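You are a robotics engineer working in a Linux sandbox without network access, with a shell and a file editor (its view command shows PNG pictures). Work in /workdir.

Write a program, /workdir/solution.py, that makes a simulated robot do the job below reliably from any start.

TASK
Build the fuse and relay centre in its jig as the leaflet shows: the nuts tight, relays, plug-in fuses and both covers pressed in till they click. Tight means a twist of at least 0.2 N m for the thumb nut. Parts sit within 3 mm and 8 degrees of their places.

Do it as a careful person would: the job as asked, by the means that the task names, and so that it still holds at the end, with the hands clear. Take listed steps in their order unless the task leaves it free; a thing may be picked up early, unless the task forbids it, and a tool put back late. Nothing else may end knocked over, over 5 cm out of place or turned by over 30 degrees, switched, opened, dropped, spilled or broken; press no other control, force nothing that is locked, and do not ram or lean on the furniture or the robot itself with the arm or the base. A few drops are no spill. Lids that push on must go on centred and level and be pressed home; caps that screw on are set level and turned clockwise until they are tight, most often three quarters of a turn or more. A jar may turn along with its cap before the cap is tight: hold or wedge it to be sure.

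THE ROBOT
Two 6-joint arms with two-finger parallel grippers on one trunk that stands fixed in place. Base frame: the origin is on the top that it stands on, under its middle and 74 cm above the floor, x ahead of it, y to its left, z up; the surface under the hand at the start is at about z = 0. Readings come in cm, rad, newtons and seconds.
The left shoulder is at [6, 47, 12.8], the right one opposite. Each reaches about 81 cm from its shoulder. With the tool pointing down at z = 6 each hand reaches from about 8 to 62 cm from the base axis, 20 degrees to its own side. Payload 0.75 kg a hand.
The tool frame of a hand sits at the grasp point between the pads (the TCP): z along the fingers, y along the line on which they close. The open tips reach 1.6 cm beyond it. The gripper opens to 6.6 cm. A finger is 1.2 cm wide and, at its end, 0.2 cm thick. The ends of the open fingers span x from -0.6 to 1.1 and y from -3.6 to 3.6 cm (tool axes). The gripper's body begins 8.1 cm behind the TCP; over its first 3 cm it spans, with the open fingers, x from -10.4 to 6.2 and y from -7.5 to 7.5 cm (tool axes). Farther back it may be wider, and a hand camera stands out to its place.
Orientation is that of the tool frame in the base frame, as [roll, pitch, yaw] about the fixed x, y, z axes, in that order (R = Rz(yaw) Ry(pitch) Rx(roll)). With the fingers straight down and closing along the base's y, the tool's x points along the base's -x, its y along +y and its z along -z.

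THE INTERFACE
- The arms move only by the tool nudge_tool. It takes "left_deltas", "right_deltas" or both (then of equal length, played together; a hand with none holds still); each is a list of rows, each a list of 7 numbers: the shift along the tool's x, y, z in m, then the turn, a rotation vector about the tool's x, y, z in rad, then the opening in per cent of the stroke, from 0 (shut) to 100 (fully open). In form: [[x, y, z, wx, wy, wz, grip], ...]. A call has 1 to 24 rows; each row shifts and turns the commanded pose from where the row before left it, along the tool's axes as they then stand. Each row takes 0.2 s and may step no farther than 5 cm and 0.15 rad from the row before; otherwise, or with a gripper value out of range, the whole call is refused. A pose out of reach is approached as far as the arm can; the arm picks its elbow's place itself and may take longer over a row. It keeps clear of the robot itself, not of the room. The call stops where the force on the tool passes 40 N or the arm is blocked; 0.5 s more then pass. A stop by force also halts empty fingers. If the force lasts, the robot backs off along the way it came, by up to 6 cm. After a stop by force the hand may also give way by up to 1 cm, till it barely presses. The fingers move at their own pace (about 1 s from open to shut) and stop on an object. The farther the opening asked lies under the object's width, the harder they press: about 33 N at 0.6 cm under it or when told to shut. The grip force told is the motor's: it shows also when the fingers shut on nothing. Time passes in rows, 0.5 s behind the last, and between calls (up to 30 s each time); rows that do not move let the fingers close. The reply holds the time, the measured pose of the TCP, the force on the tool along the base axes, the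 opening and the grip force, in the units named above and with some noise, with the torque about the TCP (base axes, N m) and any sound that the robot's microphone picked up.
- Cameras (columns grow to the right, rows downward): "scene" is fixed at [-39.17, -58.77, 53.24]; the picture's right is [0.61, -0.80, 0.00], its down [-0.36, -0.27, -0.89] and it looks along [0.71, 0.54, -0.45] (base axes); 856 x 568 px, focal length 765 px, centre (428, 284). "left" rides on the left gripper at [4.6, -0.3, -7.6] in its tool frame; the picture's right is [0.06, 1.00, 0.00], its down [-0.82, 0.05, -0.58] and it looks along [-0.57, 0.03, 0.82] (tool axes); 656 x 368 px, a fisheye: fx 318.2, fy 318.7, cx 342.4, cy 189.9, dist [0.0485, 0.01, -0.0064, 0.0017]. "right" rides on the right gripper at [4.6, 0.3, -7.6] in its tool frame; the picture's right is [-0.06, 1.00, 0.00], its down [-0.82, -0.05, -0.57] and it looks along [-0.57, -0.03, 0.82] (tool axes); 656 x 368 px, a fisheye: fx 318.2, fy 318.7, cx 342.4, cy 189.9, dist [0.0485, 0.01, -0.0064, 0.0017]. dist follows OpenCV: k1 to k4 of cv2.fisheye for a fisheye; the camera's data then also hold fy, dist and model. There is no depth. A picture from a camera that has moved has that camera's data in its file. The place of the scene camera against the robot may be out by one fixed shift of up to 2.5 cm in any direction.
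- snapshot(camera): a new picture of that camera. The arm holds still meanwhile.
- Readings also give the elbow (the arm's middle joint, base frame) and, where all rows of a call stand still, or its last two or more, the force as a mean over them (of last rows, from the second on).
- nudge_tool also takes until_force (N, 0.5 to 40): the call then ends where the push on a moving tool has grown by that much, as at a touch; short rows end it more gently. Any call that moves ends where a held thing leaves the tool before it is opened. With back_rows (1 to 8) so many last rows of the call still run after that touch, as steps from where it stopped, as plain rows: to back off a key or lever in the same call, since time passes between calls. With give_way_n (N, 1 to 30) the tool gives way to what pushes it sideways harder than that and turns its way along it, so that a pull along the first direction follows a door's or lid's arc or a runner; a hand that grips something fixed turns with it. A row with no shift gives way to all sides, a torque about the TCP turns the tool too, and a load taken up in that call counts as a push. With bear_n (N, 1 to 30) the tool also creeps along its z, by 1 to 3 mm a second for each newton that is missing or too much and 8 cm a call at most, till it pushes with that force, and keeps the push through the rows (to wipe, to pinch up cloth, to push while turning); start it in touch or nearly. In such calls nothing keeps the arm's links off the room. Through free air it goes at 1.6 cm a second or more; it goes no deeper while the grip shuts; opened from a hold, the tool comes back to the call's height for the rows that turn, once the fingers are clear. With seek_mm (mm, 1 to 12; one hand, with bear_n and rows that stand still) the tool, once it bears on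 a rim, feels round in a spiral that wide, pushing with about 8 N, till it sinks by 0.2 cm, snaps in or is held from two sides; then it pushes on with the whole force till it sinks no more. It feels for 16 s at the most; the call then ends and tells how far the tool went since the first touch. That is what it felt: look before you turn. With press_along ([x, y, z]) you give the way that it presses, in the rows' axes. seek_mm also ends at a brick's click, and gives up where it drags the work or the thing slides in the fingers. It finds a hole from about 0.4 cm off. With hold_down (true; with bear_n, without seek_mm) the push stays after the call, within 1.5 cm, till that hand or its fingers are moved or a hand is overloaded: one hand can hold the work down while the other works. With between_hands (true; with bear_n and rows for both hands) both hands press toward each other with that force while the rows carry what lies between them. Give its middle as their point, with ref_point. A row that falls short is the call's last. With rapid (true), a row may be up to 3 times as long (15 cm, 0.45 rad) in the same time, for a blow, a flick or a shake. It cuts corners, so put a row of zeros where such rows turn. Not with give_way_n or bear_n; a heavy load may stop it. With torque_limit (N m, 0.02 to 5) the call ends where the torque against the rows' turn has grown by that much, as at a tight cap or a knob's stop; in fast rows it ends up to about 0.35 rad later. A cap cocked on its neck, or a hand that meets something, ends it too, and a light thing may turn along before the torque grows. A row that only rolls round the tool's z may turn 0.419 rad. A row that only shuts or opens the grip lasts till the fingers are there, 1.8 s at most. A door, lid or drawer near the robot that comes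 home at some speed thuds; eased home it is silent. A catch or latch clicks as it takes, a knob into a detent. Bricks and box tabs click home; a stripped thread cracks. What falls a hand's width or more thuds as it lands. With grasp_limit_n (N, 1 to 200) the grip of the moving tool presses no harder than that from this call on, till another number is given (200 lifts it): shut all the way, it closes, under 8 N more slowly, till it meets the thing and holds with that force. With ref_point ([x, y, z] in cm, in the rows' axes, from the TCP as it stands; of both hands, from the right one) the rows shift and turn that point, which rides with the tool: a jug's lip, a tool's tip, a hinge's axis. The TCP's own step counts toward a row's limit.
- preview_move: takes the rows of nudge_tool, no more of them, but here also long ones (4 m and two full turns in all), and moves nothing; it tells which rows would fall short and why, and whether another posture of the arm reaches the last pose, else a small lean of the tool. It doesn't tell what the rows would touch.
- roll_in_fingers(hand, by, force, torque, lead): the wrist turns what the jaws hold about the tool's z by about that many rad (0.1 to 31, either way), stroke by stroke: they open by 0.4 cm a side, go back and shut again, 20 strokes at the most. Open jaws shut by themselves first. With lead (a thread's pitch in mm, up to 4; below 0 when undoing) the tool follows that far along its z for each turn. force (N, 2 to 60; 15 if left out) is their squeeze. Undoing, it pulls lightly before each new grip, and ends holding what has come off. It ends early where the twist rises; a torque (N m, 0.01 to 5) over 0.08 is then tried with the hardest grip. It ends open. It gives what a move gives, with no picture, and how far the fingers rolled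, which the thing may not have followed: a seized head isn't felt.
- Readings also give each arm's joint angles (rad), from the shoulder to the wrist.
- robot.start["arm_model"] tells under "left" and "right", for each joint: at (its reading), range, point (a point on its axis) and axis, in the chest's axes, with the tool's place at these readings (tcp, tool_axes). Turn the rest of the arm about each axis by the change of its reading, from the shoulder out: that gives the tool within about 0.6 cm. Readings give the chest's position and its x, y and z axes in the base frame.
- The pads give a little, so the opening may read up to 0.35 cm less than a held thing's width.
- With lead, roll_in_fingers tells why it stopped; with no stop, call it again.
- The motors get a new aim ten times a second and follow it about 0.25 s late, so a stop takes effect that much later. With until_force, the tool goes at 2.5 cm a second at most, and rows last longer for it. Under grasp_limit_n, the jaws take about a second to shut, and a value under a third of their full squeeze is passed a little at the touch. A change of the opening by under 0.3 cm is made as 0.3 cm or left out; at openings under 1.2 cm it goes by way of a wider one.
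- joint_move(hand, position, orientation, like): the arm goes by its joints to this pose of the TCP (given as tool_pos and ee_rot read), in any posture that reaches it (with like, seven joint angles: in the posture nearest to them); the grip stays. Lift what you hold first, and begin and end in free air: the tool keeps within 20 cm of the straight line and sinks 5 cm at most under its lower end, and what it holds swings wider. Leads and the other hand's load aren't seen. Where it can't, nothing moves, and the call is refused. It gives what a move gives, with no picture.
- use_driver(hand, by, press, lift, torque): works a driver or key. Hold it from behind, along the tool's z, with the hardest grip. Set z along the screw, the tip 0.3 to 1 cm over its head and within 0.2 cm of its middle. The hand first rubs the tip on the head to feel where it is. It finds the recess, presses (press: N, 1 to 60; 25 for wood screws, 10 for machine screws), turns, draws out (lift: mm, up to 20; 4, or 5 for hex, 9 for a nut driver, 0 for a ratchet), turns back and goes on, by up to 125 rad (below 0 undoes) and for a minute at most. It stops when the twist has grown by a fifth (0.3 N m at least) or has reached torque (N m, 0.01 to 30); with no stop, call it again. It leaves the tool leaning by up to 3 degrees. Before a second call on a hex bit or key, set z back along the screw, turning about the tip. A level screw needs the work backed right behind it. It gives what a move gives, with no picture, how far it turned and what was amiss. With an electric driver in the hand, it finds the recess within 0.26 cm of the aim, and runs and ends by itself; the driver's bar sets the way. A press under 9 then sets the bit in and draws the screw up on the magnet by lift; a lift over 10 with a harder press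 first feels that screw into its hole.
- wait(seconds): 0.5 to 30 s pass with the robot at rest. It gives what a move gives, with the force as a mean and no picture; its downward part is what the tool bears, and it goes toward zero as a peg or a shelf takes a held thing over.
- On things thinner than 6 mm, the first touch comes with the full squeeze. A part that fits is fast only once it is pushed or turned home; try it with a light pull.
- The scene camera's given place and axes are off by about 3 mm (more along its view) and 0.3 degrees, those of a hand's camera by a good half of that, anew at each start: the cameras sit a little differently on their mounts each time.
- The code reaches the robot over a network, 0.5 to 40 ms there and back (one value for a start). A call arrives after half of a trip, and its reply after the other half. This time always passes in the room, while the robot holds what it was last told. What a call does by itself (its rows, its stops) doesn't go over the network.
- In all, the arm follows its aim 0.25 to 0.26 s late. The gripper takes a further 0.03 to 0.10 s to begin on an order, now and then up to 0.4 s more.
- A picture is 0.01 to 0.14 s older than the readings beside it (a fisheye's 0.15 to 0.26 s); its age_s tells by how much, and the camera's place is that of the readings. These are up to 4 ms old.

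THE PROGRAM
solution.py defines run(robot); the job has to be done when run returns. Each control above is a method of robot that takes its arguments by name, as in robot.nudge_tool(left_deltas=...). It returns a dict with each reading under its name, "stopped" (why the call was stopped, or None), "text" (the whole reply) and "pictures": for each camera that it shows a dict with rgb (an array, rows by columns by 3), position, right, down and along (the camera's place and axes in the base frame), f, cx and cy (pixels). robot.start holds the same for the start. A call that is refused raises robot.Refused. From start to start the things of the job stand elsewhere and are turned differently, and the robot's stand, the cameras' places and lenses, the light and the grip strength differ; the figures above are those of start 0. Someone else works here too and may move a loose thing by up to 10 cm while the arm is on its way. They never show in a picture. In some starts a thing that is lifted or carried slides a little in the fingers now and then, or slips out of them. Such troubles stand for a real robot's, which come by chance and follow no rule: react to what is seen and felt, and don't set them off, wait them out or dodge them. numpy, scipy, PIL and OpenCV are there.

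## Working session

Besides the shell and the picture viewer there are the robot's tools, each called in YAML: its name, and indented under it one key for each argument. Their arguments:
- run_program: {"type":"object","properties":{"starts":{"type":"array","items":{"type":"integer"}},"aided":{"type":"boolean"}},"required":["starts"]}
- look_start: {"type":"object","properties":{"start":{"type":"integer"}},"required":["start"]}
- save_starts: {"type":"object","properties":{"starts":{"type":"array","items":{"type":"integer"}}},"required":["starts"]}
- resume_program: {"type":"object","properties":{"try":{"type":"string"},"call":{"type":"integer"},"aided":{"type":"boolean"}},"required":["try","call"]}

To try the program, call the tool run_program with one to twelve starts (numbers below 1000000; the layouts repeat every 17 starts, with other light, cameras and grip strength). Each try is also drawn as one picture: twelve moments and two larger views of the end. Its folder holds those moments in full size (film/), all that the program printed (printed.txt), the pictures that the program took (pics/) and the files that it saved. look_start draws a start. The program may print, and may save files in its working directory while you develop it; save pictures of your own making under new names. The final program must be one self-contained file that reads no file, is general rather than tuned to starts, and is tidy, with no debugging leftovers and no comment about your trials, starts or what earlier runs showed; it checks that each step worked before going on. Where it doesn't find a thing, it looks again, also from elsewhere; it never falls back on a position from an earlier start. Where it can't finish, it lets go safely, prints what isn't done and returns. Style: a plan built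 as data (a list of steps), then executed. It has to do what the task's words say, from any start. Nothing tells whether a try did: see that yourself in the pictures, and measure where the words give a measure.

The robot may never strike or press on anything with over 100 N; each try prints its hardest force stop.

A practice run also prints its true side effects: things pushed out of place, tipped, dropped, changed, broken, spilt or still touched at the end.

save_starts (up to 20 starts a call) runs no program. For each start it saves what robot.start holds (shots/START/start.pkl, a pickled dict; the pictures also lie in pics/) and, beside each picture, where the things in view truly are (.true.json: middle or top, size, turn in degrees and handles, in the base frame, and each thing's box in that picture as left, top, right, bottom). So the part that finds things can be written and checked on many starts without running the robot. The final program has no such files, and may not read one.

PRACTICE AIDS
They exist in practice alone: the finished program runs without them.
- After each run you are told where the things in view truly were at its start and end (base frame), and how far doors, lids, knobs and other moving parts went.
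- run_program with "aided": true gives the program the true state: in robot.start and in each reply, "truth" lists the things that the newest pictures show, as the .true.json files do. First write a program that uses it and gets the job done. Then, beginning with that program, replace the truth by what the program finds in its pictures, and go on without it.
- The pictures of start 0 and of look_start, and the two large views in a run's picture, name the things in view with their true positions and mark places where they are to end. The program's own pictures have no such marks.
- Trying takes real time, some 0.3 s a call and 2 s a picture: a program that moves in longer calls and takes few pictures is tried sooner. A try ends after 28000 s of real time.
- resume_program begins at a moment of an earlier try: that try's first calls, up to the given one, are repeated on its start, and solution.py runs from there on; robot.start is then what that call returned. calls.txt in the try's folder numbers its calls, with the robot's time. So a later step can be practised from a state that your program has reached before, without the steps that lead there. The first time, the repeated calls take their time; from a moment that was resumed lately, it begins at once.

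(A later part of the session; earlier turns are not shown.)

```bash
cd /workdir; ls; ls src exp dev; wc -l src/* exp/* dev/*.py
```

```text
data
dev
exp
pics
runs
shots
solution.py
src
start0
tmp
dev:
armfit.py
ba.py
ba0.py
babox.py
babox2.py
bacover.py
baparts.py
build.py
ctl.py
gfit.py
mont.py
mos.py
mosaic.py
replay.py
show.py
sol.py
state.py
tcal.py
tplan.py
util.py

exp:
collect1.py
collect2.py
collect3.py
collect4.py
common.py
dev.py
fix.py
rec.py
skill1.py
skill2.py
skill3.py
skill4.py
skill5.py
skill6.py
sysid.py
sysid2.py

src:
10_geom.py
20_view.py
30_shapes.py
40_things.py
45_kinds.py
50_arm.py
60_calib.py
65_recognise.py
70_bench.py
72_startup.py
75_plan.py
80_skills.py
   162 src/10_geom.py
    98 src/20_view.py
   288 src/30_shapes.py
    74 src/40_things.py
   116 src/45_kinds.py
   187 src/50_arm.py
    93 src/60_calib.py
    39 src/65_recognise.py
    84 src/70_bench.py
    46 src/72_startup.py
   107 src/75_plan.py
   102 src/80_skills.py
    53 exp/collect1.py
    41 exp/collect2.py
    35 exp/collect3.py
    20 exp/collect4.py
    17 exp/common.py
    22 exp/dev.py
     1 exp/fix.py
    27 exp/rec.py
    39 exp/skill1.py
    16 exp/skill2.py
    32 exp/skill3.py
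    20 exp/skill4.py
    28 exp/skill5.py
    22 exp/skill6.py
    16 exp/sysid.py
    17 exp/sysid2.py
    46 dev/armfit.py
    34 dev/ba.py
    68 dev/ba0.py
    27 dev/babox.py
    24 dev/babox2.py
    29 dev/bacover.py
    54 dev/baparts.py
     8 dev/build.py
     7 dev/ctl.py
    21 dev/gfit.py
    14 dev/mont.py
    38 dev/mos.py
    15 dev/mosaic.py
    32 dev/replay.py
     6 dev/show.py
  1418 dev/sol.py
    19 dev/state.py
    16 dev/tcal.py
    10 dev/tplan.py
    53 dev/util.py
  3741 total
```

```bash
cd /workdir; cat src/10_geom.py src/20_view.py src/30_shapes.py
```

```text
import copy
import math

import cv2
import numpy as np
from scipy import ndimage, optimize
from scipy.spatial.transform import Rotation

# Lengths are in cm, angles in rad, poses are 4 x 4 matrices.
DEG = math.pi / 180
UP = np.array([0.0, 0.0, 1.0])


# ---------------------------------------------------------------- geometry

def shift(x=0.0, y=0.0, z=0.0):
    pose = np.eye(4)
    pose[:3, 3] = x, y, z
    return pose


def _about(i, j, angle):
    pose = np.eye(4)
    pose[i, i] = pose[j, j] = math.cos(angle)
    pose[j, i] = math.sin(angle)
    pose[i, j] = -pose[j, i]
    return pose


def rot_x(angle):
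    return _about(1, 2, angle)


def rot_y(angle):
    return _about(2, 0, angle)


def rot_z(angle):
    return _about(0, 1, angle)


def make_pose(rotation, position):
    pose = np.eye(4)
    pose[:3, :3] = rotation[:3, :3]
    pose[:3, 3] = position
    return pose


def inv(pose):
    return make_pose(pose[:3, :3].T, -pose[:3, :3].T @ pose[:3, 3])


def apply(pose, points):
    return np.asarray(points, float) @ pose[:3, :3].T + pose[:3, 3]


def from_twist(twist):
    """The pose that a shift (first three numbers) and a rotation vector (last three) give."""
    return make_pose(cv2.Rodrigues(np.asarray(twist[3:], float))[0], twist[:3])


def to_twist(pose):
    return np.concatenate([pose[:3, 3], Rotation.from_matrix(pose[:3, :3]).as_rotvec()])


def between(a, b, share):
    return a @ from_twist(to_twist(inv(a) @ b) * share)


def raised(pose, height):
    return shift(z=height) @ pose


def unit(vector):
    vector = np.asarray(vector, float)
    return vector / (np.linalg.norm(vector, axis=-1, keepdims=True) + 1e-12)


def norm(vector):
    return float(np.linalg.norm(vector))


def wrap(angle):
    return (angle + math.pi) % (2 * math.pi) - math.pi


def heading(vector):
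    return math.atan2(vector[1], vector[0])


def angle_between(a, b):
    return math.acos(float(np.clip(unit(a) @ unit(b), -1, 1)))


def tool_down(position, yaw=0.0, tilt=0.0):
    """Fingers down, the camera looking toward yaw; a positive tilt swings the fingers that way too."""
    return shift(*position) @ rot_z(yaw) @ rot_y(math.pi - tilt)


class Kinematics:
    """A six-joint arm with a spherical wrist, sized from the robot's own arm model."""

    def __init__(self, model, chest):
        points = np.array(model["point"]) + chest
        self.shoulder = points[1]
        upper = points[3] - points[1]
        self.upper = norm(upper)
        self.bend = math.atan2(norm(upper[:2]), upper[2]) - model["at"][1]
        self.bend = min(self.bend, -math.atan2(norm(upper[:2]), upper[2]) - model["at"][1], key=lambda b: abs(b - 0.2))
        self.fore = norm(points[5] - points[3])
        self.hand = norm(np.array(model["tcp"]) + chest - points[5])
        self.mirror = 1.0 if model["axis"][0][2] > 0 else -1.0
        self.limits = np.delete(np.array(model["range"]), 2, axis=0)

    def from_reading(self, angles):
        return np.delete(np.array(angles, float), 2) * [self.mirror, 1, 1, self.mirror, 1, self.mirror]

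    def to_reading(self, q):
        return np.insert(q * [self.mirror, 1, 1, self.mirror, 1, self.mirror], 2, 0.0).tolist()

    def frames(self, q):
        """The frames of the six joints, and last that of the tool."""
        waist = shift(*self.shoulder) @ rot_z(q[0])
        shoulder = waist @ rot_y(q[1])
        elbow = shoulder @ shift(self.upper * math.sin(self.bend), 0, self.upper * math.cos(self.bend)) @ rot_y(q[2])
        forearm = elbow @ shift(z=self.fore) @ rot_z(q[3])
        wrist = forearm @ rot_y(q[4])
        flange = wrist @ rot_z(q[5])
        return waist, shoulder, elbow, forearm, wrist, flange, flange @ shift(z=self.hand)

    def forward(self, q):
        return self.frames(q)[-1]

    def jacobian(self, q):
        """The tool's shift and turn in the base frame for a turn of each joint."""
        frames = self.frames(q)
        axes = np.array([frame[:3, k] for frame, k in zip(frames, (2, 1, 1, 2, 1, 2))])
        arms = np.array([frames[-1][:3, 3] - frame[:3, 3] for frame in frames[:6]])
        return np.vstack([np.cross(axes, arms).T, axes.T])

    def inverse(self, pose, near=None):
        """The elbow-up joint angles for a pose, or None; the wrist bends down unless near tells otherwise."""
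        wrist = pose[:3, 3] - self.hand * pose[:3, 2] - self.shoulder
        reach = norm(wrist)
        cosine = (reach ** 2 - self.upper ** 2 - self.fore ** 2) / (2 * self.upper * self.fore)
        if abs(cosine) > 1:
            return None
        fold = math.acos(cosine)
        waist = heading(wrist)
        lean = math.atan2(math.hypot(*wrist[:2]), wrist[2])
        lean -= math.atan2(self.fore * math.sin(fold), self.upper + self.fore * cosine)
        rest = (rot_z(waist) @ rot_y(lean + fold))[:3, :3].T @ pose[:3, :3]
        q = np.array([waist, lean - self.bend, fold + self.bend, math.atan2(rest[1, 2], rest[0, 2]),
                      math.acos(np.clip(rest[2, 2], -1, 1)), math.atan2(rest[2, 1], -rest[2, 0])])
        if near is not None:
            if abs(wrap(q[3] - near[3])) > math.pi / 2 and q[4] < 0.5:
                q[3:] = q[3] + math.pi, -q[4], q[5] + math.pi
            q = near + wrap(q - near)
        return q

    def margin(self, q):
        return float(np.min(np.minimum(q - self.limits[:, 0], self.limits[:, 1] - q)))
# ---------------------------------------------------------------- pictures

class View:
    """One picture with its lens; pose is the camera's place, with x right, y down and z along."""

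    def __init__(self, data):
        self.rgb = np.asarray(data["rgb"])
        self.height, self.width = self.rgb.shape[:2]
        self.focal = np.array([data["f"], data.get("fy", data["f"])], float)
        self.centre = np.array([data["cx"], data["cy"]], float) - 0.5
        self.dist = np.array(data["dist"], float) if data.get("model") == "fisheye" else None
        u, _, vt = np.linalg.svd(np.array([data["right"], data["down"], data["along"]], float).T)
        self.read_pose = make_pose(u @ vt, data["position"])
        self.pose = self.read_pose.copy()
        self.free = np.ones((self.height, self.width), np.uint8)
        if self.dist is not None:
            rows, columns = np.ogrid[:self.height, :self.width]
            self.free[np.hypot(columns - self.centre[0], rows - self.centre[1]) > 1.12 * self.focal[0]] = 0
        self.in_lens = self.free.copy()
        self.image = self._balanced()
        self.grey = self.image.mean(2)

    def _balanced(self):
        """The picture without its colour cast, judged by its large, nearly grey parts."""
        pixels = self.rgb[::4, ::4].reshape(-1, 3).astype(np.float32) + 1
        level = pixels.mean(1)
        greyish = (np.ptp(pixels, axis=1) < 0.35 * level) & (level > 45) & (pixels.max(1) < 245)
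        cast = np.median(pixels[greyish] / level[greyish, None], axis=0) if greyish.sum() > 200 else np.ones(3)
        return self.rgb.astype(np.float32) / cast.astype(np.float32)

    def _warp(self, theta):
        t2, k = theta * theta, self.dist
        return theta * (1 + t2 * (k[0] + t2 * (k[1] + t2 * (k[2] + t2 * k[3]))))

    def lens(self, points):
        """Pixels of points given in the camera's frame."""
        flat, depth = points[..., :2], points[..., 2]
        if self.dist is None:
            return flat / np.maximum(depth, 1e-3)[..., None] * self.focal + self.centre
        radius = np.sqrt(flat[..., 0] ** 2 + flat[..., 1] ** 2) + 1e-9
        return flat * (self._warp(np.arctan2(radius, depth)) / radius)[..., None] * self.focal + self.centre

    def project(self, points):
        return self.lens(apply(inv(self.pose), points))

    def rays(self, pixels):
        flat = (np.asarray(pixels, float) - self.centre) / self.focal
        if self.dist is None:
            return unit(np.concatenate([flat, np.ones_like(flat[..., :1])], -1)) @ self.pose[:3, :3].T
        radius = np.linalg.norm(flat, axis=-1, keepdims=True) + 1e-9
        grid = np.linspace(0, 1.5, 300)
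        theta = np.interp(radius, self._warp(grid), grid)
        return np.concatenate([flat / radius * np.sin(theta), np.cos(theta)], -1) @ self.pose[:3, :3].T

    def on_level(self, pixels, height):
        rays = self.rays(pixels)
        return self.pose[:3, 3] + rays * ((height - self.pose[2, 3]) / np.minimum(rays[..., 2:], -1e-3))

    def inside(self, pixels, margin=2):
        return ((pixels[..., 0] > margin) & (pixels[..., 0] < self.width - 1 - margin)
                & (pixels[..., 1] > margin) & (pixels[..., 1] < self.height - 1 - margin))

    def shows(self, pixels):
        columns = np.clip(pixels[..., 0], 0, self.width - 1).astype(int)
        rows = np.clip(pixels[..., 1], 0, self.height - 1).astype(int)
        return self.inside(pixels) & (self.free[rows, columns] > 0)

    def cover(self, solids):
        """A mask of the pixels that these solids fill."""
        mask = np.zeros((self.height, self.width), np.uint8)
        for solid in solids:
            n = solid.sides
            faces = [list(range(n)), list(range(n, 2 * n))] + [[i, (i + 1) % n, n + (i + 1) % n, n + i] for i in range(n)]
            shares = np.linspace(0, 1, 6 if n <= 6 else 2)[:-1, None]
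            for face in faces:
                corners = solid.corners[face]
                ring = (corners[:, None] + (np.roll(corners, -1, 0) - corners)[:, None] * shares).reshape(-1, 3)
                cv2.fillPoly(mask, [np.int32(np.clip(self.project(ring), -3000, 3000) * 8)], 1, shift=3)
        return mask

    def unmasked(self):
        other = copy.copy(self)
        other.free = self.in_lens
        return other


def sample(image, pixels):
    """The image's values at these pixels, for an array of pixels of any shape."""
    flat = pixels.reshape(-1, 2).astype(np.float32)
    count = len(flat)
    flat = np.concatenate([flat, np.zeros((256 - count % 256, 2), np.float32)]).reshape(-1, 256, 2)
    values = cv2.remap(image, flat, None, cv2.INTER_LINEAR, borderMode=cv2.BORDER_REPLICATE)
    return values.reshape((-1,) + image.shape[2:])[:count].reshape(pixels.shape[:-1] + image.shape[2:])


def level_grid(x_range, y_range, height, step):
    xs, ys = np.meshgrid(np.arange(*x_range, step), np.arange(*y_range, step), indexing="ij")
    return np.stack([xs, ys, np.full_like(xs, height)], -1)
# ---------------------------------------------------------------- shapes

# How each paint shows at an outline: the mix of red, green and blue that is higher inside than outside.
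PROBES = {
    "red": (1.0, -0.5, -0.5), "orange": (1.0, -0.1, -0.9), "copper": (1.3, -0.3, -1.0),
    "yellow": (0.5, 0.5, -1.0), "green": (-0.8, 1.2, -0.4), "blue": (-1.0, -0.1, 1.1),
    "purple": (0.4, -1.3, 0.9), "dark": (-0.5, -0.5, -0.5), "bright": (0.5, 0.5, 0.5),
    "tint": (-4.0, 1.7, 2.3), "plain": (0.0, 0.0, 0.0),
}


class Solid:
    """A convex prism over an outline that runs counterclockwise; its top may have another, parallel outline."""

    def __init__(self, outline, bottom, top, paint="plain", weight=1.0, top_outline=None):
        self.sides = len(outline)
        self.corners = np.vstack([np.c_[outline, np.full(self.sides, bottom)],
                                  np.c_[outline if top_outline is None else top_outline, np.full(self.sides, top)]])
        self.paint, self.weight = paint, weight

    def moved(self, pose):
        other = copy.copy(self)
        other.corners = apply(pose, self.corners)
        return other

    def planes(self):
        """Outward normals and distances of the side faces, then of the bottom and the top."""
        low, high = self.corners[:self.sides], self.corners[self.sides:]
        normals = unit(np.cross(np.roll(low, -1, 0) - low, high - low))
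        axis = unit(np.cross(low[1] - low[0], low[2] - low[1]))
        normals = np.vstack([normals, -axis, axis])
        return normals, np.sum(normals * np.vstack([low, low[0], high[0]]), 1)

    def edges(self):
        """Each edge's ends, the normals of its two faces, and whether it only shows as an outline."""
        normals, n = self.planes()[0], self.sides
        for i in range(n):
            j = (i + 1) % n
            yield self.corners[i], self.corners[j], normals[i], normals[n], False
            yield self.corners[n + i], self.corners[n + j], normals[i], normals[n + 1], False
            yield self.corners[j], self.corners[n + j], normals[i], normals[j], normals[i] @ normals[j] > 0.8


def span(extent):
    """A range; a single number is a size about zero."""
    return (-extent / 2, extent / 2) if np.isscalar(extent) else sorted(extent)


def rectangle(x, y):
    (x0, x1), (y0, y1) = span(x), span(y)
    return np.array([(x0, y0), (x1, y0), (x1, y1), (x0, y1)], float)


def block(x, y, z, paint="plain", weight=1.0):
    return Solid(rectangle(x, y), *span(z), paint, weight)


def circle(x, y, radius, count=20):
    turns = np.arange(count) * 2 * math.pi / count
    return np.c_[x + radius * np.cos(turns), y + radius * np.sin(turns)]


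def disc(x, y, radius, z, paint="plain", weight=1.0, top_radius=None):
    return Solid(circle(x, y, radius), *z, paint, weight, circle(x, y, top_radius or radius))


def surface_points(solids, step):
    """Points along the edges of solids, about step apart."""
    corners = np.vstack([solid.corners for solid in solids if solid.sides <= 6] + [np.zeros((0, 3))])
    points = np.vstack([np.linspace(a, b, int(norm(b - a) / step) + 2) for solid in solids for a, b, *_ in solid.edges()])
    points = points[np.unique(np.round(points / (0.6 * step)), axis=0, return_index=True)[1]]
    return np.unique(np.round(np.vstack([corners, points]), 3), axis=0)


class Bodies:
    """Several solids, for asking what they hide and how far points are from them."""

    def __init__(self, solids=()):
        planes = [solid.planes() for solid in solids]
        self.normals = np.vstack([p[0] for p in planes] + [np.zeros((0, 3))])
        self.offsets = np.concatenate([p[1] for p in planes] + [np.zeros(0)])
        self.firsts = np.cumsum([0] + [len(p[1]) for p in planes])[:-1]

    def moved(self, pose, grow=0.0):
        other = copy.copy(self)
        other.normals = self.normals @ pose[:3, :3].T
        other.offsets = self.offsets + other.normals @ pose[:3, 3] + grow
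        return other

    def distance(self, points):
        if not len(self.firsts):
            return np.full(len(points), 99.0)
        return np.maximum.reduceat(points @ self.normals.T - self.offsets, self.firsts, axis=1).min(1)

    def hide(self, points, eye):
        if not len(self.firsts) or not len(points):
            return np.zeros(len(points), bool)
        start = points @ self.normals.T - self.offsets + 0.015
        fall = start - (self.normals @ eye - self.offsets + 0.015)
        crossing = start / np.where(np.abs(fall) < 1e-9, 1e-9, fall)
        enter = np.maximum.reduceat(np.where(fall >= 0, crossing, 0.0), self.firsts, axis=1)
        leave = np.minimum.reduceat(np.where(fall < 0, crossing, 1.0), self.firsts, axis=1)
        return (np.maximum(enter, 0.0) < leave).any(1)


class Shape:
    """A rigid thing as the cameras see it: solids, marks drawn on their faces, and printed labels.

    A mark is (outline, height, paint, facing); the paint tells how its inside differs from the face.
    A label is (x, y, z, half height, half width).
    """

    def __init__(self, solids, marks=(), labels=(), step=0.3):
        self.solids = list(solids)
        self.opaque = self.solids[0].paint != "tint"
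        self.bodies = Bodies(self.solids)
        self.labels = np.array(labels, float).reshape(-1, 5)
        self.corners = np.vstack([solid.corners for solid in self.solids])
        self.low, self.high = self.corners.min(0), self.corners.max(0)
        self.radius = float(np.linalg.norm(self.corners, axis=1).max())
        rows = []
        for solid in self.solids:
            if solid.weight > 0:
                rows += [(*edge, solid.corners.mean(0), solid.paint, solid.weight) for edge in solid.edges()]
        for outline, height, paint, facing in marks:
            ring = np.c_[outline, np.full(len(outline), height)]
            for a, b in zip(ring, np.roll(ring, -1, 0)):
                rows.append((a, b, facing * UP, -facing * UP, None, ring.mean(0), paint, 1.0))
        counts = [max(1, round(norm(row[1] - row[0]) / step)) for row in rows]
        shares = np.concatenate([(np.arange(n) + 0.5) / n for n in counts] + [np.zeros(0)])[:, None]

        def column(values):
            return np.repeat(np.array(values), counts, axis=0)

        if rows:
            starts, ends = column([row[0] for row in rows]), column([row[1] for row in rows])
            self.points = starts + (ends - starts) * shares
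            self.tangents = unit(ends - starts)
            self.faces = column([row[2:4] for row in rows])
            self.is_mark = column([row[4] is None for row in rows])
            self.is_smooth = column([bool(row[4]) for row in rows])
            self.middles = column([row[5] for row in rows])
            self.probes = column([PROBES[row[6]] for row in rows])
            lengths = column([min(1.0, norm(row[1] - row[0]) / step) for row in rows])
            self.weights = column([row[7] for row in rows]) * lengths

    def at(self, pose):
        return [solid.moved(pose) for solid in self.solids]

    def seen_from(self, eye):
        """The edge points that show from a place in the shape's own frame, and which of them are outlines."""
        facing = np.einsum("nij,nj->ni", self.faces, unit(eye - self.points))
        outline = facing[:, 0] * facing[:, 1] < 0
        shown = np.where(self.is_mark, facing[:, 0] > 0.15, outline | ((facing.min(1) > 0.12) & ~self.is_smooth))
        index = np.flatnonzero(shown)
        index = index[~self.bodies.hide(self.points[index], eye)]
        return index, outline[index]


class Thing:
    """A shape at a place."""

    def __init__(self, shape, pose):
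        self.shape, self.pose = shape, pose

    @property
    def bodies(self):
        return self.shape.bodies.moved(self.pose)


def clearance(things, points, margins=0.0, most=3.0):
    """How much farther than their margins the points are from the things."""
    margins = np.broadcast_to(margins, len(points))
    low, high = points.min(0), points.max(0)
    for thing in things:
        middle = thing.pose[:3, 3]
        if norm(middle - np.clip(middle, low, high)) < thing.shape.radius + most + margins.max():
            local = (points - middle) @ thing.pose[:3, :3]
            near = np.maximum(thing.shape.low - local, local - thing.shape.high).max(1) < most + margins
            if near.any():
                most = min(most, float(np.min(thing.shape.bodies.distance(local[near]) - margins[near])))
    return most


# ---------------------------------------------------------------- fitting shapes to pictures

def trace_edges(view, shape, pose, reach, hiders=()):
    """Looks across each visible edge for the picture's own edge.

    Gives the points, the directions looked in, how many pixels off each edge was found, its weight
    by the model and how clear it is (0 to 1).
    """
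    eye = view.pose[:3, 3]
    index, outline = shape.seen_from(apply(inv(pose), eye))
    points = apply(pose, shape.points[index])
    pixels = view.project(points)
    keep = view.shows(pixels)
    for bodies in hiders:
        keep[keep] = ~bodies.hide(points[keep], eye)
    index, outline, points, pixels = index[keep], outline[keep], points[keep], pixels[keep]
    along = view.project(points + 0.05 * shape.tangents[index] @ pose[:3, :3].T) - pixels
    foreshortening = np.linalg.norm(along, axis=1) / 0.05 * np.linalg.norm(points - eye, axis=1) / view.focal[0]
    along = unit(along)
    across = np.c_[-along[:, 1], along[:, 0]]
    inward = view.project(points + 0.02 * (apply(pose, shape.middles[index]) - points)) - pixels
    across *= np.where(np.sum(across * inward, 1) > 0, 1.0, -1.0)[:, None]
    steps = np.arange(-reach - 1.5, reach + 1.6, 0.5)
    grid = (pixels[:, None, None] + steps[None, :, None, None] * across[:, None, None]
            + np.array([-1.5, 0.0, 1.5])[None, None, :, None] * along[:, None, None])
    profile = sample(view.image, grid).mean(2)
    slope = ndimage.gaussian_filter1d(profile, 1.5, axis=1, order=1, mode="nearest")[:, 2:-2] * 2
    level = ndimage.uniform_filter1d(profile.mean(2), 7, axis=1, mode="nearest")[:, 2:-2]
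    steps = steps[2:-2]
    probes = shape.probes[index] * outline[:, None]
    response = np.where(probes.any(1)[:, None], np.einsum("nsc,nc->ns", slope, probes), np.linalg.norm(slope, axis=2))
    peaks = (response[:, 1:-1] >= response[:, :-2]) & (response[:, 1:-1] > response[:, 2:])
    strength = np.clip(response / (0.07 * level + 2.5), 0, None)[:, 1:-1]
    clarity = strength ** 2 / (1 + strength ** 2) * peaks
    best = np.argmax(clarity * np.exp(-0.5 * (steps[1:-1] / reach) ** 2), axis=1)
    rows = np.arange(len(best))
    before, top, after = (response[rows, best + k] for k in range(3))
    offsets = steps[best + 1] + 0.25 * np.clip((before - after) / np.minimum(before - 2 * top + after, -1e-6), -1, 1)
    weights = shape.weights[index] * np.where(outline, 1.0, 0.4) * np.minimum(foreshortening, 1.0)
    return points, across, offsets, weights, clarity[rows, best]


def trace_labels(view, shape, pose, hiders=()):
    """The same for white labels on a dark face, by their centres of brightness."""
    points, across, offsets = [], [], []
    for x, y, z, half_x, half_y in shape.labels:
        middle = np.array([x, y, z])
        window = level_grid((-half_x - 0.18, half_x + 0.181), (-half_y - 0.18, half_y + 0.181), 0.0, 0.06).reshape(-1, 3)
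        window -= window.mean(0)
        probe = apply(pose, middle + window[::7])
        if not view.shows(view.project(probe)).all() or any(b.hide(probe, view.pose[:3, 3]).any() for b in hiders):
            continue
        found = middle.copy()
        for _ in range(3):
            values = sample(view.grey, view.project(apply(pose, found + window)))
            low, high = np.percentile(values, (15, 97))
            ink = np.clip(values - low - 0.25 * (high - low), 0, None) + 1e-6
            found = found + ink @ window / ink.sum()
        spread = np.sqrt(ink @ window[:, :2] ** 2 / ink.sum()) / (half_x, half_y)
        if high > 1.7 * low and norm(found - middle) < 0.4 and np.all((spread > 0.45) & (spread < 0.78)):
            points += [apply(pose, middle)] * 2
            across += [(1.0, 0.0), (0.0, 1.0)]
            offsets += list(view.project(apply(pose, found)) - view.project(points[-1]))
    count = len(offsets)
    return np.reshape(points, (-1, 3)), np.reshape(across, (-1, 2)), np.array(offsets), np.full(count, 6.0), np.ones(count)


class Fit:
    """A fitted pose; score is the share of the visible edges found in place, seen is how much was visible."""

    def __init__(self, pose, score, seen, information):
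        self.pose, self.score, self.seen, self.information = pose, score, seen, information


def fit_shape(views, shape, pose, frame, spread, reaches=(6, 4, 2.5, 2), hiders=(), start=None):
    """Moves a shape onto its edges in the pictures. It may leave pose by about spread along and about frame's axes."""
    stiffness = np.diag(1 / np.square(spread))
    back = inv(frame)
    current = pose if start is None else start
    score, seen, information = 0.0, 0.0, stiffness
    for reach in reaches:
        jacobians, found = [], []
        for view in views:
            traces = [trace_edges(view, shape, current, reach, hiders), trace_labels(view, shape, current, hiders)]
            points, across, *rest = (np.concatenate(part) for part in zip(*traces))
            pixels = view.project(points)
            slopes = np.stack([np.sum((view.project(points + 0.01 * axis) - pixels) * across, 1) / 0.01
                               for axis in frame[:3, :3].T], 1)
            jacobians.append(np.hstack([slopes, np.cross(apply(back, points), slopes)]))
            found.append(rest)
        jacobian = np.vstack(jacobians)
        offsets, weights, clarity = (np.concatenate(part) for part in zip(*found))
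        if len(offsets) < 6:
            return Fit(current, 0.0, 0.0, stiffness)
        gone = to_twist(back @ current @ inv(pose) @ frame)
        step = np.zeros(6)
        for width in np.linspace(reach, max(0.7, reach / 4), 5):
            trust = weights * clarity / (1 + ((offsets - jacobian @ step) / width) ** 2) ** 2 / max(1.0, reach / 2) ** 2
            information = jacobian.T @ (jacobian * trust[:, None])
            step = np.linalg.solve(information + stiffness, jacobian.T @ (trust * offsets) - stiffness @ gone)
        current = frame @ from_twist(step) @ back @ current
        seen = float(weights.sum())
        score = float(weights @ (clarity * np.exp(-0.5 * (offsets - jacobian @ step) ** 2)) / (seen + 1e-6))
    return Fit(current, score, seen, information)
```

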